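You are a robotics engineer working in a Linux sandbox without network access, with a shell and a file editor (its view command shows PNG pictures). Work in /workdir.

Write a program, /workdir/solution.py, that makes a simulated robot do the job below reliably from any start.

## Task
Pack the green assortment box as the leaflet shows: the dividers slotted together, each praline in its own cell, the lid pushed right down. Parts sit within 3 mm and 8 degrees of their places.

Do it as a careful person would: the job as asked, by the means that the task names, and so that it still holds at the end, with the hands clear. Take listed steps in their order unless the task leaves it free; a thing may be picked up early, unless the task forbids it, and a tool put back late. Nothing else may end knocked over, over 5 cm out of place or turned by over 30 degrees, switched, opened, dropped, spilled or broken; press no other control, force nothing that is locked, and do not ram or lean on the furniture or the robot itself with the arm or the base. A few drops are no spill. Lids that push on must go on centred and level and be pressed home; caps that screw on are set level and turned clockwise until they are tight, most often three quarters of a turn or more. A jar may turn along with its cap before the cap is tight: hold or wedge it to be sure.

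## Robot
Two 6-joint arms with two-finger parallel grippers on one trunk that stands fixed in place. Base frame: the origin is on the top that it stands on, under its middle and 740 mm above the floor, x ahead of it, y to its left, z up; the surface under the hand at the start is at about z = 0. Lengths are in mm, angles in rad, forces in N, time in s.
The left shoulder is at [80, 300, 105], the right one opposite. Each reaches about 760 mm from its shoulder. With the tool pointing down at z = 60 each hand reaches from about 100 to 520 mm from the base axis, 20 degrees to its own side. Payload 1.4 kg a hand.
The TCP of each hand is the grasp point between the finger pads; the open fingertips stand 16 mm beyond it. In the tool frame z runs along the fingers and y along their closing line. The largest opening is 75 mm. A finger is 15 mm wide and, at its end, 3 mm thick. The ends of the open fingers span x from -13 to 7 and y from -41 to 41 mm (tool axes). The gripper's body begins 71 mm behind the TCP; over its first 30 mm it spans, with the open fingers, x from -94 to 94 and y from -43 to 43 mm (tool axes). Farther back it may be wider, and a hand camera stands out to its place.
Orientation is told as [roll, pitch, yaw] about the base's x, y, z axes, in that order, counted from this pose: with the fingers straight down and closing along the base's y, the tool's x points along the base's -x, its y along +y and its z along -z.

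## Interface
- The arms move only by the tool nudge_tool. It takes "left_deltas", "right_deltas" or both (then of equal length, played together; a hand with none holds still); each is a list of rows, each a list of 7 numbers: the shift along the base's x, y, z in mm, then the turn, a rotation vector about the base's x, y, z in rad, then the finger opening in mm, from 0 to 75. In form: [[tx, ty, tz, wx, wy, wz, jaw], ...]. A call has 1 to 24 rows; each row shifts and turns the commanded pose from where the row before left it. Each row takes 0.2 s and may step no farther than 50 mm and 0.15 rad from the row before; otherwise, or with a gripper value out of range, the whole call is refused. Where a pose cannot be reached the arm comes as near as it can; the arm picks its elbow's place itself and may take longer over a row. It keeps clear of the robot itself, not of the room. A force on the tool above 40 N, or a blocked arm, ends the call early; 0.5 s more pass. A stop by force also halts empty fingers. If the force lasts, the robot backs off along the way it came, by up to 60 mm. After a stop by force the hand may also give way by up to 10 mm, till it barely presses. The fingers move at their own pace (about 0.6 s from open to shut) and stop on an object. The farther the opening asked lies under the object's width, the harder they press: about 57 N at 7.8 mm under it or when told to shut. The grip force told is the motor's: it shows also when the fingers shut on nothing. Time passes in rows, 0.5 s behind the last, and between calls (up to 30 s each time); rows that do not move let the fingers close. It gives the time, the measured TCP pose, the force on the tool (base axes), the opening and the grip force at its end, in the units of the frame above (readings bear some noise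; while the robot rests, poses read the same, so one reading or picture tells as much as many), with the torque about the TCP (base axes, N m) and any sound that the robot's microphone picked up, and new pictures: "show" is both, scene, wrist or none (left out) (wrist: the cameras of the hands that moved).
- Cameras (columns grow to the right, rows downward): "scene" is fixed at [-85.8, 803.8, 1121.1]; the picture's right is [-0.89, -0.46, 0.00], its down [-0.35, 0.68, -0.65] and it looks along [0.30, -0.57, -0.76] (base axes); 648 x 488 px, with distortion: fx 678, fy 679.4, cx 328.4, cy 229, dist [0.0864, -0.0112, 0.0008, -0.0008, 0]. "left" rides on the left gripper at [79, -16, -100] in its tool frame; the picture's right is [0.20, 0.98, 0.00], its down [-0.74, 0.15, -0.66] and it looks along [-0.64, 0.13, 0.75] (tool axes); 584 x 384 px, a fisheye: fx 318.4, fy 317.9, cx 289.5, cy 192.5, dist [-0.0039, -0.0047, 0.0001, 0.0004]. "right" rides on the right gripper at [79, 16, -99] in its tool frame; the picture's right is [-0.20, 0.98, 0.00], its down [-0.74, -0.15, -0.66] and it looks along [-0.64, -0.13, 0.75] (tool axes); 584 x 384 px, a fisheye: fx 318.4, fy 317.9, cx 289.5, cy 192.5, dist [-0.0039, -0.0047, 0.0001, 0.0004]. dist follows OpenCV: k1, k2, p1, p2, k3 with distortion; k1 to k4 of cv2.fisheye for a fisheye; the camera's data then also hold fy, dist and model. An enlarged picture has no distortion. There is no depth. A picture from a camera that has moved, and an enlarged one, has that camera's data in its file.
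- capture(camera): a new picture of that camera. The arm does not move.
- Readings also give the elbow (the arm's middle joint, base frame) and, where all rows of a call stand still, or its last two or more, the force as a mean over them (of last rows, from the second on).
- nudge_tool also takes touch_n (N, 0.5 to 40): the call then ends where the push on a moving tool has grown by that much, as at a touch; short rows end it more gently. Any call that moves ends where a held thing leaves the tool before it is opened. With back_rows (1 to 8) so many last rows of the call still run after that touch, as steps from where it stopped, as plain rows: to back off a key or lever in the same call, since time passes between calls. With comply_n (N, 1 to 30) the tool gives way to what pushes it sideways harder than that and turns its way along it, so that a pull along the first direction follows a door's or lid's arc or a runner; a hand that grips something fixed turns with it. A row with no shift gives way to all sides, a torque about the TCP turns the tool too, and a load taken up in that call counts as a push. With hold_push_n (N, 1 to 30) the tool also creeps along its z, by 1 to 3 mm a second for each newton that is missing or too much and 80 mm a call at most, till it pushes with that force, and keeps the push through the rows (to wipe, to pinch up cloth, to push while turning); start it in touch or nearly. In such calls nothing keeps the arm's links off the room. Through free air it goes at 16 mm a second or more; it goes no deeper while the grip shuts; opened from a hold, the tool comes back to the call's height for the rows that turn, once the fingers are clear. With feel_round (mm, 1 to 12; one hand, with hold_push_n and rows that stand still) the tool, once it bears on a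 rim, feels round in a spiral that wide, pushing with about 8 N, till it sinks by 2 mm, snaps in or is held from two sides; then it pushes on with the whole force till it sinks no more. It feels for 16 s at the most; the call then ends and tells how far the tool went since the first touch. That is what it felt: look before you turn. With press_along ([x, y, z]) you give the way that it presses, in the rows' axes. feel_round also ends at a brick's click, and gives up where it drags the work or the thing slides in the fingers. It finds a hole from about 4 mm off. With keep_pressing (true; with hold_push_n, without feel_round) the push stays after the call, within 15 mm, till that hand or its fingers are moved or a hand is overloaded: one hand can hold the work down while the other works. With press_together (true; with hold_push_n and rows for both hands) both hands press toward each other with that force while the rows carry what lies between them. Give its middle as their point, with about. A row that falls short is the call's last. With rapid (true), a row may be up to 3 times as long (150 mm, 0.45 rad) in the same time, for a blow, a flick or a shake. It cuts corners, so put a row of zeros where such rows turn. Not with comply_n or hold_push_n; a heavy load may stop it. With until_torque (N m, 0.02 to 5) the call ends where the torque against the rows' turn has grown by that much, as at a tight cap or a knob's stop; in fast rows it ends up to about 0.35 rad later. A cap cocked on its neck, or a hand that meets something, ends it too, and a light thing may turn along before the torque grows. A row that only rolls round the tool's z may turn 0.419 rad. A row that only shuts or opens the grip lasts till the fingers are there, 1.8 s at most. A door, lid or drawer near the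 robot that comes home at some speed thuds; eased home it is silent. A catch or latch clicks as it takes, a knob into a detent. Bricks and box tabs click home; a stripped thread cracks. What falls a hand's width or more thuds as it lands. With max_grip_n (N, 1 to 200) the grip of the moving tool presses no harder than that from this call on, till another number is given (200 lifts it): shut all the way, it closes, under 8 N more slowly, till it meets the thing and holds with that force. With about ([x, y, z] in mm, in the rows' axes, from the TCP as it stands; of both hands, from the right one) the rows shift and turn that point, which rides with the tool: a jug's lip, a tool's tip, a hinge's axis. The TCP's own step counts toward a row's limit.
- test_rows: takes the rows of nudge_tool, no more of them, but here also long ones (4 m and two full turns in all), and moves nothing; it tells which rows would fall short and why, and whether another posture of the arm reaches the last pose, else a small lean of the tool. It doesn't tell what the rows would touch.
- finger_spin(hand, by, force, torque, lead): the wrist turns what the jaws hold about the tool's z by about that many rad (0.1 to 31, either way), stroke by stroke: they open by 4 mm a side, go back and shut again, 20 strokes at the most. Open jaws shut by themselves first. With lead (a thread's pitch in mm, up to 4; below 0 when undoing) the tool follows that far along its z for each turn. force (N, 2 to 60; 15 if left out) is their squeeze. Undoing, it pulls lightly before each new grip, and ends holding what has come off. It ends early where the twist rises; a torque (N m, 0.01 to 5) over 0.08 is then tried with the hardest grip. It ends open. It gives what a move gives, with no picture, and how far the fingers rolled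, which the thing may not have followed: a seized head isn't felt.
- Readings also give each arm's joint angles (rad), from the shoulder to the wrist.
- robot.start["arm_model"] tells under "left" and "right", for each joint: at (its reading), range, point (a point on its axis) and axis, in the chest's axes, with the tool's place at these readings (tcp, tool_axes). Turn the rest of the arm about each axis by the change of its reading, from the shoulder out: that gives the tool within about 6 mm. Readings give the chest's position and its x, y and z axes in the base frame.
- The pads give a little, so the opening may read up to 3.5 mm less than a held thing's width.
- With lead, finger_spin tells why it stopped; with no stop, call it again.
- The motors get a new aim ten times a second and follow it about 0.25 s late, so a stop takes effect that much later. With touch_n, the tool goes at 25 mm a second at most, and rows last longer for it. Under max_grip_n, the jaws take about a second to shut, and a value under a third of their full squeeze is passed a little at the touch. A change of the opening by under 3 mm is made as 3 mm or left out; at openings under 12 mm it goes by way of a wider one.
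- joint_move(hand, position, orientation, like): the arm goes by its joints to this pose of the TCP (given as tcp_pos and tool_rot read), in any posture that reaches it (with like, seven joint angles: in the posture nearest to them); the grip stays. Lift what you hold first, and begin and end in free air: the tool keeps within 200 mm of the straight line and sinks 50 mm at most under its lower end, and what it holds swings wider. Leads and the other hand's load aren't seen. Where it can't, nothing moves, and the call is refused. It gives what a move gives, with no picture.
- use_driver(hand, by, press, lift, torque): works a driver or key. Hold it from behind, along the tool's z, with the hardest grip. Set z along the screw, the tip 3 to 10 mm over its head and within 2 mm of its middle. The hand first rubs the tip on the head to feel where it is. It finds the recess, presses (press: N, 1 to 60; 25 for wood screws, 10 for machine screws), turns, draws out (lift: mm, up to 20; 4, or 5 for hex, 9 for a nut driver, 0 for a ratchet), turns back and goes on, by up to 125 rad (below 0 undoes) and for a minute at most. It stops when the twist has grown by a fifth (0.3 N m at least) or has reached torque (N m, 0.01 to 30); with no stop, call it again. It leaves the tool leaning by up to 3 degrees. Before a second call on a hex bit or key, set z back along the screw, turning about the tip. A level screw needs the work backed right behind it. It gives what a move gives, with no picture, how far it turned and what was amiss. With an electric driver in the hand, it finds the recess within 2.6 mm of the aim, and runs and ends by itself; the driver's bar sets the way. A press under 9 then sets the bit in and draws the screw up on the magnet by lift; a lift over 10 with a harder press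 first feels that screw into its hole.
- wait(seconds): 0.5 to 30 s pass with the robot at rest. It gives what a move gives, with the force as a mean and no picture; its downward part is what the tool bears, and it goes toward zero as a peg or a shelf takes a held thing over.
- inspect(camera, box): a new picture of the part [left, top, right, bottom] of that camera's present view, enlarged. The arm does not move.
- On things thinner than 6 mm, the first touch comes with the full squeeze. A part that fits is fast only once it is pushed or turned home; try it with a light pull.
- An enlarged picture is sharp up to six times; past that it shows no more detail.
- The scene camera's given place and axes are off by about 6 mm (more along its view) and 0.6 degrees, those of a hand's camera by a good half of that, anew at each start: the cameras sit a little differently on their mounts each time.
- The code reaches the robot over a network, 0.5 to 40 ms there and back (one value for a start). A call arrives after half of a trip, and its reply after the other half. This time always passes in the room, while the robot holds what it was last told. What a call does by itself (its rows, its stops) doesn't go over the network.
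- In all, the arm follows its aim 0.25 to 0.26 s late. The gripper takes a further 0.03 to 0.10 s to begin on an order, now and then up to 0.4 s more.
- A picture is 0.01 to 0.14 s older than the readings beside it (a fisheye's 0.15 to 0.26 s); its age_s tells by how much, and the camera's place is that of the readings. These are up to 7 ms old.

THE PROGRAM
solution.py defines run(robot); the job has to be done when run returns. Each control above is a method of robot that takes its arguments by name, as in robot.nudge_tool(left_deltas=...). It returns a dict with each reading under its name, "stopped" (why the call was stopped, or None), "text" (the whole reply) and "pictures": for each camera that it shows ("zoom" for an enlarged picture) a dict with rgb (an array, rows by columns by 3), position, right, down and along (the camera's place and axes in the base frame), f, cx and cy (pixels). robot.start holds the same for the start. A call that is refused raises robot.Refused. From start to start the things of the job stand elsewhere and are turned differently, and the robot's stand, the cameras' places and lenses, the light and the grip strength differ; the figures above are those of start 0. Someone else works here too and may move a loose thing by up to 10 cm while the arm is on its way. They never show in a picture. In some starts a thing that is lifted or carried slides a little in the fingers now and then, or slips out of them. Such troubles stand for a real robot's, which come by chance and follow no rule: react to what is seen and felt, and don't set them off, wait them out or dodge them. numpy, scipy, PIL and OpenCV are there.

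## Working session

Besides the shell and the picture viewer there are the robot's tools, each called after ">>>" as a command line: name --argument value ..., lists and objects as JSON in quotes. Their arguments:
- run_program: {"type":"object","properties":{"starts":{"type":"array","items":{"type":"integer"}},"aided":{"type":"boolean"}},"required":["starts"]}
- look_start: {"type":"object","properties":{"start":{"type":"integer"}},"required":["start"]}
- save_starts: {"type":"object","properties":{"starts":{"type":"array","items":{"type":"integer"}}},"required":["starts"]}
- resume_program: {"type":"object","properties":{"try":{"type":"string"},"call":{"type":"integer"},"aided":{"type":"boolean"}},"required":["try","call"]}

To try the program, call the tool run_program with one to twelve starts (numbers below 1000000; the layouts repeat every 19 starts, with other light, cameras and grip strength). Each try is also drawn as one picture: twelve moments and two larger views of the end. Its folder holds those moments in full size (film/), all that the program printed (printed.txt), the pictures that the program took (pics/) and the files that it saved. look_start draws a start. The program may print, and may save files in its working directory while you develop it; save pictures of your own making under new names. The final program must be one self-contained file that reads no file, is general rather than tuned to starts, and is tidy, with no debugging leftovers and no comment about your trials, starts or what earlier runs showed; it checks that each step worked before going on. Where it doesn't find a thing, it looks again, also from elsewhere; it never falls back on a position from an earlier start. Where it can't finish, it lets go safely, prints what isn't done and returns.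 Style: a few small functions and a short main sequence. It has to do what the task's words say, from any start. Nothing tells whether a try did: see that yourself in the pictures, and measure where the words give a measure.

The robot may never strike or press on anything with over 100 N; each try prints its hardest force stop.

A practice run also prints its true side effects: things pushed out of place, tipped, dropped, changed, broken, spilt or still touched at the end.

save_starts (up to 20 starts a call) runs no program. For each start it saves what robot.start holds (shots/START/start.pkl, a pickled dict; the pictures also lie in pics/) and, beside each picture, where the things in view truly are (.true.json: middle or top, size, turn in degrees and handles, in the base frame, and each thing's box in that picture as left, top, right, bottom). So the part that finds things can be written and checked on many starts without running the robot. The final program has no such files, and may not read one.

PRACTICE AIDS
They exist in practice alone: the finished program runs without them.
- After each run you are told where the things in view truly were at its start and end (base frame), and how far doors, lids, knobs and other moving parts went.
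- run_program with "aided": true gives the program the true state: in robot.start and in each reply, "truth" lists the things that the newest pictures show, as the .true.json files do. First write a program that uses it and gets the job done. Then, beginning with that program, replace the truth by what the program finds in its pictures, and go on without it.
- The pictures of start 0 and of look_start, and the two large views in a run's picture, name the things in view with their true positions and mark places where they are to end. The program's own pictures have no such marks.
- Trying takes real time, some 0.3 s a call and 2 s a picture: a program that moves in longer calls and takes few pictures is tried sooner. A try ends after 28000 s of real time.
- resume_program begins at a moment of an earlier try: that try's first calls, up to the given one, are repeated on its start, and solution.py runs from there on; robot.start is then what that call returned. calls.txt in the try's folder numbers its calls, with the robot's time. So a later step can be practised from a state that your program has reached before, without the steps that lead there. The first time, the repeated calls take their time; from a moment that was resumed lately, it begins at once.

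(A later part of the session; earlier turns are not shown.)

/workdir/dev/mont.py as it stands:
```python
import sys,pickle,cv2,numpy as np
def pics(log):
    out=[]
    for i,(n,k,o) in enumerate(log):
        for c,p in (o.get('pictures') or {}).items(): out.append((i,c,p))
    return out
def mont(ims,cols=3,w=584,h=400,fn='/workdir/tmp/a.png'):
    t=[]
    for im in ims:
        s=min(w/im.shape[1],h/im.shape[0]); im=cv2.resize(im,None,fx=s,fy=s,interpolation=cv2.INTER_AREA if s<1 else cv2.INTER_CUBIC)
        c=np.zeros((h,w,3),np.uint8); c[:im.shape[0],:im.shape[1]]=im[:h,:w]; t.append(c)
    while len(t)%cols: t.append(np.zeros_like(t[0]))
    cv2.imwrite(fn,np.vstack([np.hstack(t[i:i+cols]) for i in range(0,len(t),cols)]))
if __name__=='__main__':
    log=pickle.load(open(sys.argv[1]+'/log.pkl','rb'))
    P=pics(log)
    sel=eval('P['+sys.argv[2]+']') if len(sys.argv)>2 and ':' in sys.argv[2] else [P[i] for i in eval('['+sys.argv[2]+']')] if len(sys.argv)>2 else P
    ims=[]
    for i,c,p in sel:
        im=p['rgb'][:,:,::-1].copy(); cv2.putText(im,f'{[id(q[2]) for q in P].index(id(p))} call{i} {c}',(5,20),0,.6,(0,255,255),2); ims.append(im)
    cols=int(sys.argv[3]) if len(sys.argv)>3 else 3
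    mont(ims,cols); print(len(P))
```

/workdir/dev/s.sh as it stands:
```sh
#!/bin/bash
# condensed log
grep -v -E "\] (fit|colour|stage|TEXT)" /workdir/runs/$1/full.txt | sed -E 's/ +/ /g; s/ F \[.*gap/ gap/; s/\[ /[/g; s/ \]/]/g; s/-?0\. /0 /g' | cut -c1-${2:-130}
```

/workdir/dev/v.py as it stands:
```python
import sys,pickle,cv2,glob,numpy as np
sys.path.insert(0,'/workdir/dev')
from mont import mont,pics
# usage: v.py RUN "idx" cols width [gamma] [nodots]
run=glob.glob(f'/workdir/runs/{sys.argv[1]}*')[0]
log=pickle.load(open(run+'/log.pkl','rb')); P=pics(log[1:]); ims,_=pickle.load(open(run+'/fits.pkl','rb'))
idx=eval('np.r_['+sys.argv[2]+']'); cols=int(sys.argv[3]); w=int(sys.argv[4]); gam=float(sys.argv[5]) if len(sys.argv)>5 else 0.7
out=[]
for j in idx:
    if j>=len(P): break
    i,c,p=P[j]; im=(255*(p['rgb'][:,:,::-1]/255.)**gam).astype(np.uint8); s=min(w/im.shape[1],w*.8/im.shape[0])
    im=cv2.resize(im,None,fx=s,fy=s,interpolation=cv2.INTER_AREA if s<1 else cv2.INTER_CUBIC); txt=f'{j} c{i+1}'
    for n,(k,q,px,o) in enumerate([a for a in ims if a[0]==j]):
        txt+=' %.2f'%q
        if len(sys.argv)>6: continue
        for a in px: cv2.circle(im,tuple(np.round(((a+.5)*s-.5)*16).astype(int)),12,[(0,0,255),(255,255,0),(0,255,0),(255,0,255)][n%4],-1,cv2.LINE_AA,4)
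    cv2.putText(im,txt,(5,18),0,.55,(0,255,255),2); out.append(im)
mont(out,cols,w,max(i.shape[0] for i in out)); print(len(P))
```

>>> run_program --starts '[0,2,3,4,5,7,8,9]' --aided true

```text
start 0: the program ran to its end; ended at 848 s after 742 calls; force stops 0; side effects: none; picture: runs/022_start0/film.png
truly, at the start (base frame, mm): assortment box middle [309.0, -24.0, 11.0], turned -22.0 degrees; long divider middle [286.0, 320.0, 14.0], turned -85.0 degrees; short divider middle [206.0, 313.0, 14.0], turned -85.0 degrees; short divider middle [246.0, 316.0, 14.0], turned -85.0 degrees; dark praline middle [339.0, -233.0, 16.0], turned -62.0 degrees; white praline middle [273.0, -173.0, 16.0], turned -130.0 degrees; raspberry praline middle [338.0, -293.0, 16.0], turned -45.0 degrees; pistachio praline middle [272.0, -293.0, 16.0], turned -96.0 degrees; orange praline middle [339.0, -173.0, 16.0], turned -79.0 degrees; violet praline middle [273.0, -233.0, 16.0], turned -113.0 degrees; assortment box lid middle [366.0, 378.0, 33.0], turned 8.0 degrees; praline tray middle [306.0, -233.0, 4.0], turned -90.0 degrees; divider rack middle [281.0, 319.0, 5.0], turned -85.0 degrees; leaflet middle [569.0, -24.0, 133.0], turned -100.0 degrees
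truly, at the end (base frame, mm): assortment box middle [199.0, -22.0, 11.0], turned -21.0 degrees; long divider middle [200.0, -22.0, 13.0], turned 159.0 degrees; short divider middle [217.0, -29.0, 13.0], turned 69.0 degrees; short divider middle [182.0, -15.0, 13.0], turned 69.0 degrees; dark praline middle [228.0, -53.0, 16.0], turned -21.0 degrees; white praline middle [192.0, -40.0, 16.0], turned 159.0 degrees; raspberry praline middle [157.0, -26.0, 16.0], turned 157.0 degrees; pistachio praline middle [241.0, -18.0, 16.0], turned 158.0 degrees; orange praline middle [206.0, -4.0, 16.0], turned 160.0 degrees; violet praline middle [171.0, 9.0, 16.0], turned -21.0 degrees; assortment box lid middle [199.0, -22.0, 29.0], turned -21.0 degrees; praline tray middle [306.0, -233.0, 4.0], turned -90.0 degrees; divider rack middle [282.0, 319.0, 5.0], turned -86.0 degrees; leaflet middle [569.0, -24.0, 133.0], turned -100.0 degrees
[359] RETRY the white praline no longer lies as it did [ 268.9 -180.6   80.5]
Done: the box is packed and closed.

start 2: the program ran to its end; ended at 1030 s after 876 calls; force stops 0; side effects: none; picture: runs/022_start2/film.png
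truly, at the start (base frame, mm): assortment box middle [243.0, -128.0, 11.0], turned -69.0 degrees; long divider middle [261.0, 175.0, 14.0], turned -94.0 degrees; short divider middle [181.0, 180.0, 14.0], turned -94.0 degrees; short divider middle [221.0, 177.0, 14.0], turned -94.0 degrees; dark praline middle [289.0, -335.0, 16.0], turned -61.0 degrees; white praline middle [222.0, -276.0, 16.0], turned -129.0 degrees; raspberry praline middle [290.0, -395.0, 16.0], turned -44.0 degrees; pistachio praline middle [224.0, -396.0, 16.0], turned -95.0 degrees; orange praline middle [288.0, -275.0, 16.0], turned -78.0 degrees; violet praline middle [224.0, -336.0, 16.0], turned -112.0 degrees; assortment box lid middle [340.0, 111.0, 33.0], turned -103.0 degrees; praline tray middle [256.0, -335.0, 4.0], turned -89.0 degrees; leaflet middle [522.0, -119.0, 133.0], turned -86.0 degrees; divider rack middle [256.0, 175.0, 5.0], turned -94.0 degrees
truly, at the end (base frame, mm): assortment box middle [198.0, -44.0, 11.0], turned -69.0 degrees; long divider middle [198.0, -43.0, 13.0], turned -69.0 degrees; short divider middle [191.0, -25.0, 13.0], turned 21.0 degrees; short divider middle [205.0, -61.0, 13.0], turned 21.0 degrees; dark praline middle [194.0, -87.0, 16.0], turned 111.0 degrees; white praline middle [181.0, -51.0, 16.0], turned -72.0 degrees; raspberry praline middle [166.0, -15.0, 16.0], turned 112.0 degrees; pistachio praline middle [229.0, -71.0, 16.0], turned 110.0 degrees; orange praline middle [217.0, -37.0, 16.0], turned 111.0 degrees; violet praline middle [203.0, -1.0, 16.0], turned -68.0 degrees; assortment box lid middle [199.0, -44.0, 29.0], turned -69.0 degrees; praline tray middle [256.0, -335.0, 4.0], turned -89.0 degrees; divider rack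 middle [255.0, 175.0, 5.0], turned -93.0 degrees; leaflet middle [522.0, -119.0, 133.0], turned -86.0 degrees
[21] RETRY the box no longer lies as it did [268.9 270.6 138.4]
[92] RETRY the fingers hold nothing [258.4 177.6  29.2]
[603] RETRY the fingers hold nothing [ 240.1 -371.3  111.5]
Done: the box is packed and closed.

start 3: the program ran to its end; ended at 859 s after 774 calls; force stops 0; side effects: none; picture: runs/022_start3/film.png
truly, at the start (base frame, mm): assortment box middle [278.0, -2.0, 11.0], turned -70.0 degrees; long divider middle [283.0, 239.0, 14.0], turned -73.0 degrees; short divider middle [206.0, 217.0, 14.0], turned -73.0 degrees; short divider middle [245.0, 228.0, 14.0], turned -73.0 degrees; dark praline middle [333.0, -239.0, 16.0], turned -68.0 degrees; white praline middle [273.0, -173.0, 16.0], turned -136.0 degrees; raspberry praline middle [327.0, -299.0, 16.0], turned -51.0 degrees; pistachio praline middle [261.0, -293.0, 16.0], turned -102.0 degrees; orange praline middle [339.0, -180.0, 16.0], turned -85.0 degrees; violet praline middle [268.0, -233.0, 16.0], turned -119.0 degrees; assortment box lid middle [342.0, 257.0, 35.0], turned -73.0 degrees; praline tray middle [300.0, -236.0, 4.0], turned -96.0 degrees; divider rack middle [278.0, 238.0, 5.0], turned -73.0 degrees; leaflet middle [524.0, -21.0, 133.0], turned -90.0 degrees; roof rack middle [141.0, -270.0, -182.0], turned -90.0 degrees
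truly, at the end (base frame, mm): assortment box middle [277.0, -2.0, 11.0], turned -70.0 degrees; long divider middle [277.0, -2.0, 13.0], turned -70.0 degrees; short divider middle [283.0, -20.0, 13.0], turned 20.0 degrees; short divider middle [270.0, 16.0, 13.0], turned 19.0 degrees; dark praline middle [273.0, -44.0, 16.0], turned -71.0 degrees; white praline middle [258.0, -9.0, 16.0], turned -70.0 degrees; raspberry praline middle [246.0, 28.0, 16.0], turned 110.0 degrees; pistachio praline middle [308.0, -30.0, 16.0], turned -70.0 degrees; orange praline middle [295.0, 4.0, 16.0], turned -70.0 degrees; violet praline middle [284.0, 41.0, 16.0], turned -70.0 degrees; assortment box lid middle [343.0, 257.0, 35.0], turned -73.0 degrees; divider rack middle [280.0, 238.0, 5.0], turned -73.0 degrees; praline tray middle [300.0, -236.0, 4.0], turned -96.0 degrees; roof rack middle [141.0, -270.0, -182.0], turned -90.0 degrees; leaflet middle [524.0, -21.0, 133.0], turned -90.0 degrees
[447] RETRY the dark praline no longer lies as it did [ 326.4 -236.4   75.5]
[657] RETRY the cameras don't show the violet praline over the box [285.3  38.3  39.5]
Stopped, since the box is nowhere to be seen. Not done: lid.

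start 4: the program ran to its end; ended at 810 s after 740 calls; force stops 0; side effects: wj orange broken; picture: runs/022_start4/film.png
truly, at the start (base frame, mm): assortment box middle [229.0, -77.0, 11.0], turned -7.0 degrees; long divider middle [311.0, 195.0, 14.0], turned -90.0 degrees; short divider middle [231.0, 195.0, 14.0], turned -90.0 degrees; short divider middle [271.0, 195.0, 14.0], turned -90.0 degrees; dark praline middle [339.0, -295.0, 16.0], turned -62.0 degrees; white praline middle [273.0, -235.0, 16.0], turned -130.0 degrees; raspberry praline middle [339.0, -355.0, 16.0], turned -45.0 degrees; pistachio praline middle [273.0, -355.0, 16.0], turned -96.0 degrees; orange praline middle [339.0, -235.0, 16.0], turned -79.0 degrees; violet praline middle [273.0, -295.0, 16.0], turned -113.0 degrees; assortment box lid middle [372.0, 195.0, 35.0], turned -90.0 degrees; praline tray middle [306.0, -295.0, 4.0], turned -90.0 degrees; divider rack middle [306.0, 195.0, 5.0], turned -90.0 degrees; leaflet middle [557.0, -134.0, 133.0], turned -78.0 degrees
truly, at the end (base frame, mm): assortment box middle [205.0, -31.0, 11.0], turned -7.0 degrees; long divider middle [205.0, -31.0, 13.0], turned -8.0 degrees; short divider middle [224.0, -33.0, 13.0], turned -97.0 degrees; short divider middle [186.0, -28.0, 13.0], turned -97.0 degrees; dark praline middle [169.0, -7.0, 16.0], turned -6.0 degrees; white praline middle [208.0, -11.0, 16.0], turned 173.0 degrees; raspberry praline middle [244.0, -16.0, 16.0], turned -8.0 degrees; pistachio praline middle [164.0, -45.0, 16.0], turned -8.0 degrees; orange praline middle [201.0, -48.0, 16.0], turned 173.0 degrees; violet praline middle [239.0, -55.0, 16.0], turned 174.0 degrees; assortment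 box lid middle [205.0, -30.0, 29.0], turned -7.0 degrees; praline tray middle [306.0, -295.0, 4.0], turned -90.0 degrees; divider rack middle [306.0, 195.0, 5.0], turned -90.0 degrees; leaflet middle [557.0, -134.0, 133.0], turned -78.0 degrees
Done: the box is packed and closed.

start 5: the program ran to its end; ended at 1025 s after 846 calls; force stops 0; side effects: none; picture: runs/022_start5/film.png
truly, at the start (base frame, mm): assortment box middle [296.0, 121.0, 11.0], turned -51.0 degrees; long divider middle [290.0, 355.0, 14.0], turned -99.0 degrees; short divider middle [211.0, 368.0, 14.0], turned -99.0 degrees; short divider middle [250.0, 362.0, 14.0], turned -99.0 degrees; dark praline middle [339.0, -145.0, 16.0], turned -62.0 degrees; white praline middle [273.0, -85.0, 16.0], turned -130.0 degrees; raspberry praline middle [339.0, -205.0, 16.0], turned -45.0 degrees; pistachio praline middle [273.0, -205.0, 16.0], turned -96.0 degrees; orange praline middle [339.0, -85.0, 16.0], turned -79.0 degrees; violet praline middle [273.0, -145.0, 16.0], turned -113.0 degrees; assortment box lid middle [396.0, 395.0, 33.0], turned -3.0 degrees; divider rack middle [285.0, 356.0, 5.0], turned -99.0 degrees; praline tray middle [306.0, -145.0, 4.0], turned -90.0 degrees; leaflet middle [531.0, 11.0, 133.0], turned -96.0 degrees
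truly, at the end (base frame, mm): assortment box middle [209.0, 52.0, 11.0], turned -51.0 degrees; long divider middle [210.0, 52.0, 13.0], turned 129.0 degrees; short divider middle [221.0, 37.0, 13.0], turned 39.0 degrees; short divider middle [198.0, 66.0, 13.0], turned 39.0 degrees; dark praline middle [218.0, 10.0, 16.0], turned 129.0 degrees; white praline middle [195.0, 41.0, 16.0], turned -51.0 degrees; raspberry praline middle [171.0, 70.0, 16.0], turned 128.0 degrees; pistachio praline middle [249.0, 34.0, 16.0], turned -52.0 degrees; orange praline middle [225.0, 64.0, 16.0], turned -51.0 degrees; violet praline middle [201.0, 94.0, 16.0], turned -51.0 degrees; assortment box lid middle [209.0, 51.0, 29.0], turned -51.0 degrees; divider rack middle [285.0, 356.0, 5.0], turned -99.0 degrees; praline tray middle [306.0, -145.0, 4.0], turned -90.0 degrees; leaflet middle [531.0, 11.0, 133.0], turned -96.0 degrees
Done: the box is packed and closed.

start 7: the program ran to its end; ended at 1241 s after 1063 calls; force stops 0; side effects: none; picture: runs/022_start7/film.png
truly, at the start (base frame, mm): assortment box middle [319.0, 69.0, 11.0], turned 59.0 degrees; long divider middle [291.0, 343.0, 14.0], turned -82.0 degrees; short divider middle [212.0, 333.0, 14.0], turned -82.0 degrees; short divider middle [251.0, 338.0, 14.0], turned -82.0 degrees; dark praline middle [337.0, -142.0, 16.0], turned -65.0 degrees; white praline middle [275.0, -78.0, 16.0], turned -133.0 degrees; raspberry praline middle [334.0, -201.0, 16.0], turned -48.0 degrees; pistachio praline middle [268.0, -198.0, 16.0], turned -99.0 degrees; orange praline middle [341.0, -82.0, 16.0], turned -82.0 degrees; violet praline middle [272.0, -138.0, 16.0], turned -116.0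 degrees; assortment box lid middle [351.0, 352.0, 35.0], turned -82.0 degrees; divider rack middle [286.0, 343.0, 5.0], turned -82.0 degrees; praline tray middle [304.0, -140.0, 4.0], turned -93.0 degrees; leaflet middle [567.0, 6.0, 133.0], turned -80.0 degrees
truly, at the end (base frame, mm): assortment box middle [218.0, 58.0, 11.0], turned 58.0 degrees; long divider middle [218.0, 58.0, 13.0], turned 58.0 degrees; short divider middle [208.0, 41.0, 13.0], turned 148.0 degrees; short divider middle [228.0, 74.0, 13.0], turned 148.0 degrees; dark praline middle [183.0, 35.0, 16.0], turned -121.0 degrees; white praline middle [202.0, 69.0, 16.0], turned -121.0 degrees; raspberry praline middle [221.0, 100.0, 16.0], turned 61.0 degrees; pistachio praline middle [214.0, 16.0, 16.0], turned -121.0 degrees; orange praline middle [234.0, 47.0, 16.0], turned -120.0 degrees; violet praline middle [254.0, 80.0, 16.0], turned -121.0 degrees; assortment box lid middle [219.0, 57.0, 29.0], turned 58.0 degrees; divider rack middle [290.0, 340.0, 5.0], turned -82.0 degrees; praline tray middle [304.0, -140.0, 4.0], turned -93.0 degrees; leaflet middle [567.0, 6.0, 133.0], turned -80.0 degrees
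[93] RETRY the fingers don't get round the long divider [305.3 352.   58.5]
[151] RETRY the fingers don't get round the long divider [303.6 350.2  58.2]
[182] RETRY the long divider no longer lies as it did [304.4 345.5  58.1]
[240] RETRY the fingers don't get round the long divider [308.6 350.3  58.2]
[754] RETRY the fingers hold nothing [ 263.8 -192.    69.4]
[830] RETRY the fingers hold nothing [335.6 -77.5  68.1]
Done: the box is packed and closed.

start 8: the program ran to its end; ended at 747 s after 712 calls; force stops 0; side effects: wj dark broken; picture: runs/022_start8/film.png
truly, at the start (base frame, mm): assortment box middle [249.0, -59.0, 11.0], turned -148.0 degrees; long divider middle [248.0, 226.0, 14.0], turned -83.0 degrees; dark praline middle [274.0, -301.0, 16.0], turned -76.0 degrees; white praline middle [224.0, -227.0, 16.0], turned -144.0 degrees; raspberry praline middle [260.0, -359.0, 16.0], turned -59.0 degrees; pistachio praline middle [196.0, -343.0, 16.0], turned -110.0 degrees; orange praline middle [289.0, -242.0, 16.0], turned -93.0 degrees; violet praline middle [210.0, -285.0, 16.0], turned -127.0 degrees; assortment box lid middle [327.0, 260.0, 35.0], turned -72.0 degrees; praline tray middle [242.0, -293.0, 4.0], turned -104.0 degrees; divider rack middle [243.0, 226.0, 5.0], turned -83.0 degrees; leaflet middle [509.0, -78.0, 133.0], turned -99.0 degrees
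truly, at the end (base frame, mm): assortment box middle [206.0, -40.0, 11.0], turned -147.0 degrees; long divider middle [206.0, -40.0, 13.0], turned -147.0 degrees; short divider middle [190.0, -50.0, 13.0], turned -57.0 degrees; short divider middle [222.0, -30.0, 13.0], turned -59.0 degrees; dark praline middle [164.0, -44.0, 16.0], turned 35.0 degrees; white praline middle [195.0, -24.0, 16.0], turned -148.0 degrees; raspberry praline middle [227.0, -3.0, 16.0], turned 32.0 degrees; pistachio praline middle [183.0, -77.0, 16.0], turned -148.0 degrees; orange praline middle [216.0, -57.0, 16.0], turned -149.0 degrees; violet praline middle [248.0, -36.0, 16.0], turned -147.0 degrees; assortment box lid middle [206.0, -40.0, 29.0], turned -147.0 degrees; praline tray middle [242.0, -293.0, 4.0], turned -104.0 degrees; divider rack middle [241.0, 225.0, 5.0], turned -83.0 degrees; leaflet middle [509.0, -78.0, 133.0], turned -99.0 degrees
Done: the box is packed and closed.

start 9: the program ran to its end; ended at 741 s after 637 calls; force stops 0; side effects: none; picture: runs/022_start9/film.png
truly, at the start (base frame, mm): assortment box middle [280.0, -123.0, 11.0], turned 119.0 degrees; long divider middle [284.0, 166.0, 14.0], turned -94.0 degrees; short divider middle [204.0, 172.0, 14.0], turned -94.0 degrees; short divider middle [244.0, 169.0, 14.0], turned -94.0 degrees; dark praline middle [339.0, -345.0, 16.0], turned -62.0 degrees; white praline middle [273.0, -285.0, 16.0], turned -130.0 degrees; raspberry praline middle [339.0, -405.0, 16.0], turned -45.0 degrees; pistachio praline middle [273.0, -405.0, 16.0], turned -96.0 degrees; orange praline middle [339.0, -285.0, 16.0], turned -79.0 degrees; violet praline middle [273.0, -345.0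, 16.0], turned -113.0 degrees; assortment box lid middle [383.0, 229.0, 32.0], turned -78.0 degrees; leaflet middle [514.0, -181.0, 133.0], turned -90.0 degrees; praline tray middle [306.0, -345.0, 4.0], turned -90.0 degrees; divider rack middle [279.0, 166.0, 5.0], turned -94.0 degrees
truly, at the end (base frame, mm): assortment box middle [217.0, -56.0, 11.0], turned 120.0 degrees; long divider middle [217.0, -56.0, 13.0], turned -60.0 degrees; short divider middle [226.0, -72.0, 13.0], turned -150.0 degrees; short divider middle [207.0, -39.0, 13.0], turned -150.0 degrees; dark praline middle [221.0, -98.0, 16.0], turned 121.0 degrees; white praline middle [199.0, -67.0, 16.0], turned -58.0 degrees; raspberry praline middle [182.0, -32.0, 16.0], turned 119.0 degrees; pistachio praline middle [252.0, -80.0, 16.0], turned 119.0 degrees; orange praline middle [233.0, -47.0, 16.0], turned 120.0 degrees; violet praline middle [215.0, -13.0, 16.0], turned -59.0 degrees; assortment box lid middle [383.0, 229.0, 32.0], turned -78.0 degrees; praline tray middle [306.0, -345.0, 4.0], turned -90.0 degrees; divider rack middle [279.0, 166.0, 5.0], turned -95.0 degrees; leaflet middle [514.0, -181.0, 133.0], turned -90.0 degrees
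[497] RETRY the orange praline no longer lies as it did [ 338.4 -278.2   78.2]
Stopped, since it found no way there; nothing moved. Not done: lid.
```

```bash
cd /workdir; for r in runs/022_start*; do echo -n "$r: "; grep "gripped.*praline" $r/full.txt | awk '{printf "%s %s/%s  ", substr($3,1,3),$6,$8}'; echo; done; dev/s.sh 022_start4 150 | sed -n '/STEP orange/,/STEP violet/p' | head -14;  dev/s.sh 022_start8 150 | sed -n '/STEP dark/,/STEP pist/p' | head -14
```

```text
runs/022_start0: ras 22.1/4.2  whi 25.4/3.1  dar 22.4/4.1  pis 23.8/7.0  ora 23.8/5.9  vio 21.1/5.6  
runs/022_start2: ras 21.8/6.7  whi 24.8/7.2  dar 22.6/3.1  pis 24.1/4.7  pis 24.1/6.2  ora 24.1/5.5  vio 21.1/5.8  
runs/022_start3: ras 22.6/3.1  whi 25.3/3.8  dar 22.4/4.6  pis 24.1/3.5  ora 24.1/5.6  vio 21.6/3.3  
runs/022_start4: ras 20.2/17.4  whi 25.4/3.7  dar 21.8/7.6  pis 23.8/4.9  ora 22.8/9.8  vio 21.2/5.5  
runs/022_start5: ras 22.0/6.3  whi 24.1/20.0  dar 22.6/3.6  pis 23.8/6.9  ora 24.6/3.7  vio 20.9/7.5  
runs/022_start7: ras 21.8/6.6  whi 24.4/7.2  dar 22.4/4.2  pis 23.8/4.9  pis 23.8/6.6  ora 24.1/4.7  ora 22.8/7.2  vio 21.1/5.4  
runs/022_start8: ras 21.4/8.3  whi 25.5/3.6  dar 20.6/15.7  dar 17.8/5.1  pis 23.8/6.3  ora 23.8/6.0  vio 21.8/3.0  
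runs/022_start9: ras 21.8/7.7  whi 26.0/2.7  dar 20.2/17.7  pis 23.8/6.9  ora 24.6/3.8  vio 21.0/8.1  
[555] STEP orange praline
[575] gripped orange praline gap 22.8 F 9.8 held err [-0.5 0 0.2 0 0.1 -0.1]
[581] in box [-0.1 -7.4 39.1 1. -1.3 -0.7] held [0 -2.2 30.4 -2.2 -1.4 0.8] gap 20.4
[589] in box [-2.4 0 18.8 1.4 0.6 -0.1] held [0.2 -2.4 30.9 -3.5 -0.8 0.8] gap 20.4
[599] in box [-0.9 -0.5 4.3 -0.6 0.7 -0.3] held [0 -2.4 31.4 -2.9 -0.1 1.1] gap 20.4
[605] FINAL orange praline [-0.4 -1.3 -3.3 -0.3 -0.2 -2.3] held [0 -2.4 31.4 -2.9 -0.1 1.1] gap 74.8
[605] STEP violet praline
[662] STEP orange praline
[665] FINAL orange praline [1.1 2.1 -3.6 0.2 -0.4 -2.] held [-0.4 0.4 30 -0.5 0.2 0.7] gap 75.0
[665] STEP lid
[689] gripped lid gap 16.2 F 25.7 held err [-0.7 -0.2 -0.4 -0.3 0.3 -0.2]
[694] in box [-2.3 -3. 46. -0.3 0.4 -0.8] held [-1. 0.3 51.2 -0.2 0 0.1] gap 16.2
[702] in box [0.4 0.1 20.4 -0.9 -0.2 -0.1] held [-1. 0.2 51.2 -0.2 0 0.1] gap 16.2
[712] in box [-0.2 -0.5 16.1 -0.8 0.2 0.2] held [-1. 0.2 51.2 -0.2 -0.1 0.1] gap 16.2
[370] STEP dark praline
[394] gripped dark praline gap 20.6 F 15.7 held err [-0.2 0 0.1 0 -0.1 -0.2]
[400] in box [4.4 4.7 43.2 1.3 1.4 -0.6] held [0.3 -2.5 28.7 0.7 -2.4 -0.4] gap 18.3
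[408] in box [0.4 -5.3 19.9 -1.3 -3.4 -1.] held [0.5 2.2 28.8 -0.4 1.3 0.8] gap 18.3
[414] in box [0.9 -0.8 21.2 -0.8 0 -0.1] held [0.5 2.3 28.9 -1.3 1.3 1.1] gap 18.3
[423] in box [-0.5 0.1 6.3 0.5 -0.2 -0.2] held [0.1 2.7 29.3 -0.7 1.7 1.4] gap 18.3
[429] FINAL dark praline [0.1 4.5 -0.3 -0.6 0.3 0.4] held [0.1 2.7 29.3 -0.7 1.7 1.4] gap 74.8
[432] FINAL dark praline [0 4.4 -0.3 -1.1 0.4 0.8] held [0.1 2.7 29.3 -0.7 1.7 1.4] gap 65.8
[438] FINAL dark praline [0.5 4.3 0.3 -0.5 0.3 0.7] held [0.1 2.7 29.3 -0.7 1.7 1.4] gap 31.6
[448] gripped dark praline gap 17.8 F 5.1 held err [0.1 0 0 0.1 0 -0.2]
[450] in box [0.6 4.6 1.3 -1.2 0 -0.5] held [-0.1 0.4 34.3 -0.5 0.3 1.2] gap 17.8
[454] in box [0.1 -0.9 1. -0.4 -0.2 -0.4] held [-0.2 0.6 34.6 -0.8 0.8 1.7] gap 17.8
[460] FINAL dark praline [-0.5 1.8 -0.4 -0.9 0.3 0.8] held [-0.2 0.6 34.6 -0.8 0.8 1.7] gap 74.5
[460] STEP pistachio praline
```

```bash
cd /workdir; cat > dev/g.py <<'E'
import pickle,sys,re
for run in sys.argv[1:]:
    L=pickle.load(open(f'runs/{run}/log.pkl','rb'))
    for l in open(f'runs/{run}/full.txt'):
        m=re.match(r'\[(\d+)\] gripped (\w+) praline',l)
        if m:
            i=int(m[1]); s=''
            for j in range(i-1,i+9):
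                if j>=len(L): break
                o=L[j][2]
                if 'right_finger_gap' in o and L[j][0]=='nudge_tool': s+=' %s/%s'%(o['right_finger_gap'],o['right_grasp_force'])
                if j==i: s+='(%.1fs)'%(o['time']-L[i-1][2]['time'])
            print(run[4:],m[2][:4],s)
E
python3 dev/g.py 022_start4 022_start8 022_start5 022_start9; python3 - <<'E'
import pickle
L=pickle.load(open('/workdir/runs/022_start4/log.pkl','rb'))
print(L[575][1]); print(L[575][2]['text'])
E
```

```text
start4 rasp  34.4/0.1 20.2/17.4(1.8s) 20.4/5.4 20.4/4.8 20.4/5.2 20.4/5.0 20.4/5.7 20.4/5.5
start4 whit  37.6/0.1 25.4/3.7(1.8s) 25.4/4.2 25.4/3.3 25.4/4.0 25.4/3.7 25.4/3.9 25.4/3.7
start4 dark  35.2/0.0 21.8/7.6(1.7s) 21.8/7.6 21.8/7.5 21.8/7.7 21.8/7.1 21.8/7.4 21.8/7.7
start4 pist  34.8/0.0 23.8/4.9(2.4s) 23.8/5.6 23.8/5.5 23.8/5.4 23.8/5.3 23.8/5.0 23.8/5.7
start4 oran  37.4/0.0 22.8/9.8(1.7s) 20.4/6.3 20.4/5.8 20.4/5.9 20.4/6.2 20.4/6.4 20.4/5.7
start4 viol  33.2/0.0 21.2/5.5(1.8s) 21.2/5.1 21.2/5.1 21.2/5.6 21.2/4.7 21.2/4.6 21.2/5.4
start8 rasp  35.5/0.0 21.4/8.3(1.7s) 21.4/8.6 21.4/8.1 21.4/7.8 21.4/8.1 21.4/8.5 21.4/8.0
start8 whit  37.9/0.0 25.5/3.6(1.7s) 25.5/3.4 25.5/3.6 25.5/3.1 25.5/3.8 25.5/3.3 25.5/3.4
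start8 dark  34.6/0.2 20.6/15.7(1.7s) 18.3/5.5 18.3/5.9 18.3/5.1 18.3/5.5 18.3/5.5 18.3/5.5
start8 dark  31.6/0.1 17.8/5.1(2.5s) 17.8/5.0 17.8/4.4 27.8/0.1 27.8/0.1
start8 pist  34.6/0.0 23.8/6.3(1.8s) 23.8/6.7 23.8/5.8 23.8/5.9 23.8/6.3 23.8/6.7 23.8/6.0
start8 oran  38.9/0.1 23.8/6.0(1.7s) 23.8/5.8 23.8/6.0 23.8/5.6 23.8/5.8 23.8/5.2 23.8/6.0
start8 viol  34.4/0.1 21.8/3.0(1.7s) 21.8/2.3 21.8/2.5 21.8/2.3 21.8/2.4 21.8/3.0 21.8/2.7
start5 rasp  33.9/0.1 22.0/6.3(1.8s) 22.0/6.3 22.0/6.8 22.0/6.3 22.0/6.5 22.0/6.2 22.0/6.2
start5 whit  38.9/0.0 24.1/20.0(1.8s) 24.1/7.4 24.1/7.1 24.1/7.1 24.1/7.7 24.1/7.0 24.1/7.2
start5 dark  34.2/0.0 22.6/3.6(1.8s) 22.6/3.7 22.6/4.2 22.6/4.2 22.6/3.1 22.6/4.0 22.6/3.3
start5 pist  36.0/0.1 23.8/6.9(2.2s) 23.8/7.7 23.8/7.1 23.8/8.1 23.8/7.5 23.8/7.9 23.8/7.4
start5 oran  36.0/0.1 24.6/3.7(1.7s) 24.6/3.4 24.6/3.4 24.6/3.5 24.6/3.6 24.6/3.6 24.6/3.6
start5 viol  35.7/0.1 20.9/7.5(2.7s) 20.9/7.5 20.9/7.8 20.9/7.9 20.9/7.6 20.9/7.9 20.9/7.2
start9 rasp  35.7/0.0 21.8/7.7(1.8s) 21.8/7.8 21.8/7.7 21.8/7.9 21.8/7.7 21.8/7.5 21.8/7.7
start9 whit  37.4/0.1 26.0/2.7(1.7s) 26.0/2.2 26.0/2.3 26.0/2.5 26.0/2.6 26.0/3.0 26.0/2.4
start9 dark  35.8/0.1 20.2/17.7(2.2s) 20.9/6.6 20.9/7.0 20.9/7.0 20.9/6.9 20.9/6.8 20.9/6.8
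start9 pist  34.9/0.0 23.8/6.9(2.2s) 23.8/6.9 23.8/6.9 23.8/7.1 23.8/6.9 23.8/6.8 23.8/7.4
start9 oran  36.0/0.0 24.6/3.8(1.7s) 24.6/3.9 24.6/3.9 24.6/3.5 24.6/4.0 24.6/4.0 24.6/4.5
start9 viol  35.6/0.1 21.0/8.1(1.7s) 21.0/7.7 21.0/8.4 21.0/8.8 21.0/7.6 21.0/8.3 21.0/8.0
{'right_deltas': [[-0.43553170538052655, 0.3983256337686498, -0.15328964882969842, 0.0013599260031292196, 0.00013063019665593813, 0.0024479960415738746, 0.0], [0.0, 0.0, 0.0, 0.0, 0.0, 0.0, 0.0], [0.0, 0.0, 0.0, 0.0, 0.0, 0.0, 0.0], [0.0, 0.0, 0.0, 0.0, 0.0, 0.0, 0.0], [0.0, 0.0, 0.0, 0.0, 0.0, 0.0, 0.0], [0.0, 0.0, 0.0, 0.0, 0.0, 0.0, 0.0]], 'max_grip_n': 4}
time: 620.3
left_tcp_pos: [248.3, 170.9, 116.2]
left_tool_rot: [-0.496, 0.004, -0.424]
left_contact_force: [-0.2, 0.2, -0.1]
left_mean force: [-0.05, 0.21, 0.16]
left_wrist_torque: [-0.01, 0.02, -0.02]
left_finger_gap: 74.6
left_grasp_force: 0.0
left_joint angles: [0.281, 0.03, 0.0, 1.911, 1.281, 1.08, -0.164]
left_elbow: [87.1, 291.8, 369.1]
right_tcp_pos: [336.4, -240.5, 30.0]
right_tool_rot: [0.077, -0.023, 1.74]
right_contact_force: [-0.1, 0.1, 0.4]
right_mean force: [0.22, 0.14, 0.01]
right_wrist_torque: [-0.04, 0.02, -0.02]
right_finger_gap: 22.8
right_grasp_force: 9.8
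right_joint angles: [0.344, 0.194, 0.0, 1.995, 1.025, 1.534, -1.398]
right_elbow: [126.9, -275.9, 364.0]
right joints allow a turn about the tool's z of: [3.665, -0.524]
chest position: [0.1, 0.0, 105.1]
chest axes: [[1.0, 0.0, 0.0], [0.0, 1.0, 0.0], [0.0, 0.0, 1.0]]
```

```bash
cd /workdir; sed -n '/STEP violet/,$p' runs/022_start3/full.txt | grep -v colour | sed -E 's/ +/ /g; s/ F \[.*gap/ gap/' | cut -c1-150 | awk 'NR>6' | head -120 | grep -v -E "FINAL|STEP .*praline" | sed -n '1,30p;58,100p'
```

```text
[638] fit 692 [164] q 0.77 (0.68 0.87) tries 2 d [ 0.3 0.9 -0.7 0.1 -0.1 -0. ] at [ 0. 1. -1.]
[638] fit 354 [163, 164] q 0.73 (0.65 0.81) tries 2 d [ 0.6 0.2 -0.7 -0.6 -0.3 -0.3] at [ 36. -16. 54.]
[638] in box [-2.3 3.6 49.7 -1. -0.7 -0.8] held [-0.1 0.1 29.8 0.6 -0.1 0.3] gap 21.6
[638] stage 0 4.43 29.94
[648] fit 692 [165] q 0.73 (0.59 0.87) tries 2 d [-1.2 -0.6 0.5 0.2 0.3 -0.3] at [-1. -1. 0.]
[649] fit 692 [166] q 0.75 (0.65 0.84) tries 2 d [-0.1 0.3 -0.7 0.2 -0.4 -0.1] at [-0. 0. -1.]
[649] fit 354 [165, 166] q 0.62 (0.67 0.58) tries 2 d [ 0.6 -0. -1. 0.9 -0. 0.8] at [ 40. -18. 22.]
[649] in box [ 2.1 1.5 18.3 0.8 -0.3 1.1] held [-0.7 0.1 30.8 -0.2 -0.1 -0.5] gap 21.6
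[649] stage 0 2.84 -1.54
[656] fit 692 [167] q 0.72 (0.55 0.90) tries 2 d [ 0.9 -0.1 0.1 -0.1 -0.2 0.2] at [ 1. -0. 0.]
[657] fit 692 [168] q 0.52 (0.49 0.55) tries 10 d [ 0.9 -0.8 1.4 -0.4 0.4 0.4] at [ 1. -1. 1.]
[657] in box None held [-0.7 0.1 30.8 -0.2 -0.1 -0.5] gap 21.6
[657] RETRY the cameras don't show the violet praline over the box [285.3 38.3 39.5]
[669] fit 692 [170] q 0.69 (0.57 0.81) tries 2 d [-2.9 -0.8 1.4 2.1 -0.4 -1.9] at [275. -1. 1.]
[672] fit 692 [171] q 0.75 (0.63 0.87) tries 3 d [-6.8 3.5 8.1 0.1 1.5 0.5] at [274. -9. 10.]
[677] fit 692 [172] q 0.70 (0.54 0.85) tries 2 d [-5.1 -5. -0.6 -0.9 0.4 2.8] at [-5. -5. -1.]
[678] fit 692 [173] q 0.80 (0.69 0.92) tries 2 d [ 0.7 0.7 -0.9 0.1 -0.2 -0. ] at [ 1. 1. -1.]
[678] fit 354 [172, 173] q 0.85 (0.83 0.86) tries 2 d [-0.6 0.1 0.9 -0.2 -0.1 -0.8] at [ 39. -15. 47.]
[678] in box [ 0.5 3.7 42.7 0.6 -0.4 -4.3] held [-0.1 0.2 29.9 -0. -0.3 0.3] gap 21.6
[678] stage 0 4.86 22.86
[690] fit 692 [174] q 0.71 (0.56 0.87) tries 2 d [-0.9 -0.7 0.1 0.1 0.1 -0.1] at [-1. -1. 0.]
[691] fit 692 [175] q 0.72 (0.63 0.80) tries 2 d [ 0.4 0.8 -0.5 0.1 0. -0.1] at [ 0. 1. -1.]
[691] fit 354 [174, 175] q 0.83 (0.82 0.84) tries 2 d [-0. 0. -0.1 -0.2 0.1 0.5] at [ 39. -19. 25.]
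[691] in box [ 0.8 0.6 21.1 -0.3 -0.1 0.4] held [-0.1 0.2 30. 0.1 -0.2 -0.2] gap 21.6
[691] stage 0 1.08 1.19
[704] fit 692 [176] q 0.73 (0.56 0.90) tries 2 d [ 0.5 -0.3 -0.1 -0.2 -0.1 0.1] at [ 0. -0. -0.]
[705] fit 692 [177] q 0.66 (0.58 0.74) tries 2 d [ 0.5 0.7 -0.4 0.3 -0. -0.2] at [ 1. 1. -0.]
[705] fit 354 [176, 177] q 0.54 (0.56 0.52) tries 10 d [ 0.1 0.1 -0. 0.3 -0.1 0.1] at [ 38. -20. 8.]
[705] in box [ 0.2 -1. 4. 0.6 0.1 0.3] held [-0.1 0.3 30. -0.1 -0.3 -0.3] gap 21.6
[705] stage 1 1.04 -0.98
[746] fit 692 [197] q 0.44 (0.30 0.59) tries 10 d [ -6.9 -33.7 -3.2 -0.9 -8.1 0.4] at [336. 274. -3.]
[750] fit 692 [199] q 0.31 (0.24 0.38) tries 10 d [-14. 7.7 -5.9 2.1 -6. 0.6] at [355. 216. -6.]
[750] fit 692 [199] q 0.35 (0.19 0.51) tries 10 d [-6.4 -1. -8.7 -0.9 -0. 0.3] at [360. 209. -9.]
[752] fit 692 [200] q 0.16 (0.12 0.19) tries 10 d [-10.5 4. 4.3 1.7 -1.1 5.4] at [424. 224. 4.]
[752] fit 692 [200] q 0.20 (0.18 0.22) tries 10 d [-8.9 9.4 -2.4 -1.6 -3.9 8.6] at [425. 233. -2.]
[756] fit 692 [202] q 0.35 (0.22 0.48) tries 10 d [10.5 -3.4 -0.9 -2.7 -2. -0.6] at [291. 284. -1.]
[756] fit 692 [202] q 0.25 (0.26 0.25) tries 10 d [ 0.7 0.5 -0.3 5.1 0.7 2.5] at [308. 255. -0.]
[758] fit 692 [203] q 0.25 (0.16 0.34) tries 10 d [ 6.2 -16.7 5.2 -3.4 1.9 6.8] at [289. 281. 5.]
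[764] fit 692 [206] q 0.33 (0.24 0.43) tries 10 d [-3.8 -4.1 4.5 -1.6 -1. -0.1] at [324. 290. 5.]
[764] fit 692 [206] q 0.35 (0.25 0.45) tries 10 d [ 3.7 -2.8 5.1 0.4 6.6 0.6] at [330. 292. 5.]
Stopped, since the box is nowhere to be seen. Not done: lid.
```

```bash
cd /workdir; sed -n '/STEP lid/,$p' runs/022_start3/full.txt | sed -E 's/ +/ /g' | cut -c1-150 | head -14; python3 dev/v.py 022_start3 "190,191,192,193" 2 1200
```

```text
[726] STEP lid
[737] fit 692 [193] q 0.18 (0.15 0.21) tries 10 d [ 4.7 -0. 4.6 1.7 -2.2 -1.4] at [484. -20. 5.]
[740] TEXT left hand out of reach, approached as far as the arm can: row 6 (row 6: the arm would meet the robot's body; short by 8.0 mm and 0.035 rad)
[740] STOPPED None ["left hand out of reach, approached as far as the arm can: row 6 (row 6: the arm would meet the robot's body; short by 8.0 mm and 
[742] fit 692 [195] q 0.17 (0.16 0.18) tries 10 d [-8.8 0.4 13.1 2.4 -3.9 -1.6] at [-17. -28. 13.]
[742] fit 692 [195] q 0.16 (0.13 0.19) tries 10 d [-1.1 1.3 12.3 1.4 -4.2 4.2] at [-11. 0. 12.]
[742] fit 692 [195] q 0.16 (0.14 0.19) tries 10 d [ 5.7 2.3 12.3 0.6 -1.5 -1.4] at [-2. 25. 12.]
[742] fit 692 [195] q 0.12 (0.12 0.12) tries 10 d [ 1. -0.8 1.7 -2.7 -0.9 4. ] at [4. 1. 2.]
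[746] fit 692 [197] q 0.37 (0.23 0.51) tries 10 d [-4.1 -0.1 7.6 -1.3 1.5 0.1] at [324. 289. 8.]
[746] fit 692 [197] q 0.44 (0.30 0.59) tries 10 d [ -6.9 -33.7 -3.2 -0.9 -8.1 0.4] at [336. 274. -3.]
[750] fit 692 [199] q 0.31 (0.24 0.38) tries 10 d [-14. 7.7 -5.9 2.1 -6. 0.6] at [355. 216. -6.]
[750] fit 692 [199] q 0.35 (0.19 0.51) tries 10 d [-6.4 -1. -8.7 -0.9 -0. 0.3] at [360. 209. -9.]
[752] fit 692 [200] q 0.16 (0.12 0.19) tries 10 d [-10.5 4. 4.3 1.7 -1.1 5.4] at [424. 224. 4.]
[752] fit 692 [200] q 0.20 (0.18 0.22) tries 10 d [-8.9 9.4 -2.4 -1.6 -3.9 8.6] at [425. 233. -2.]
211
```

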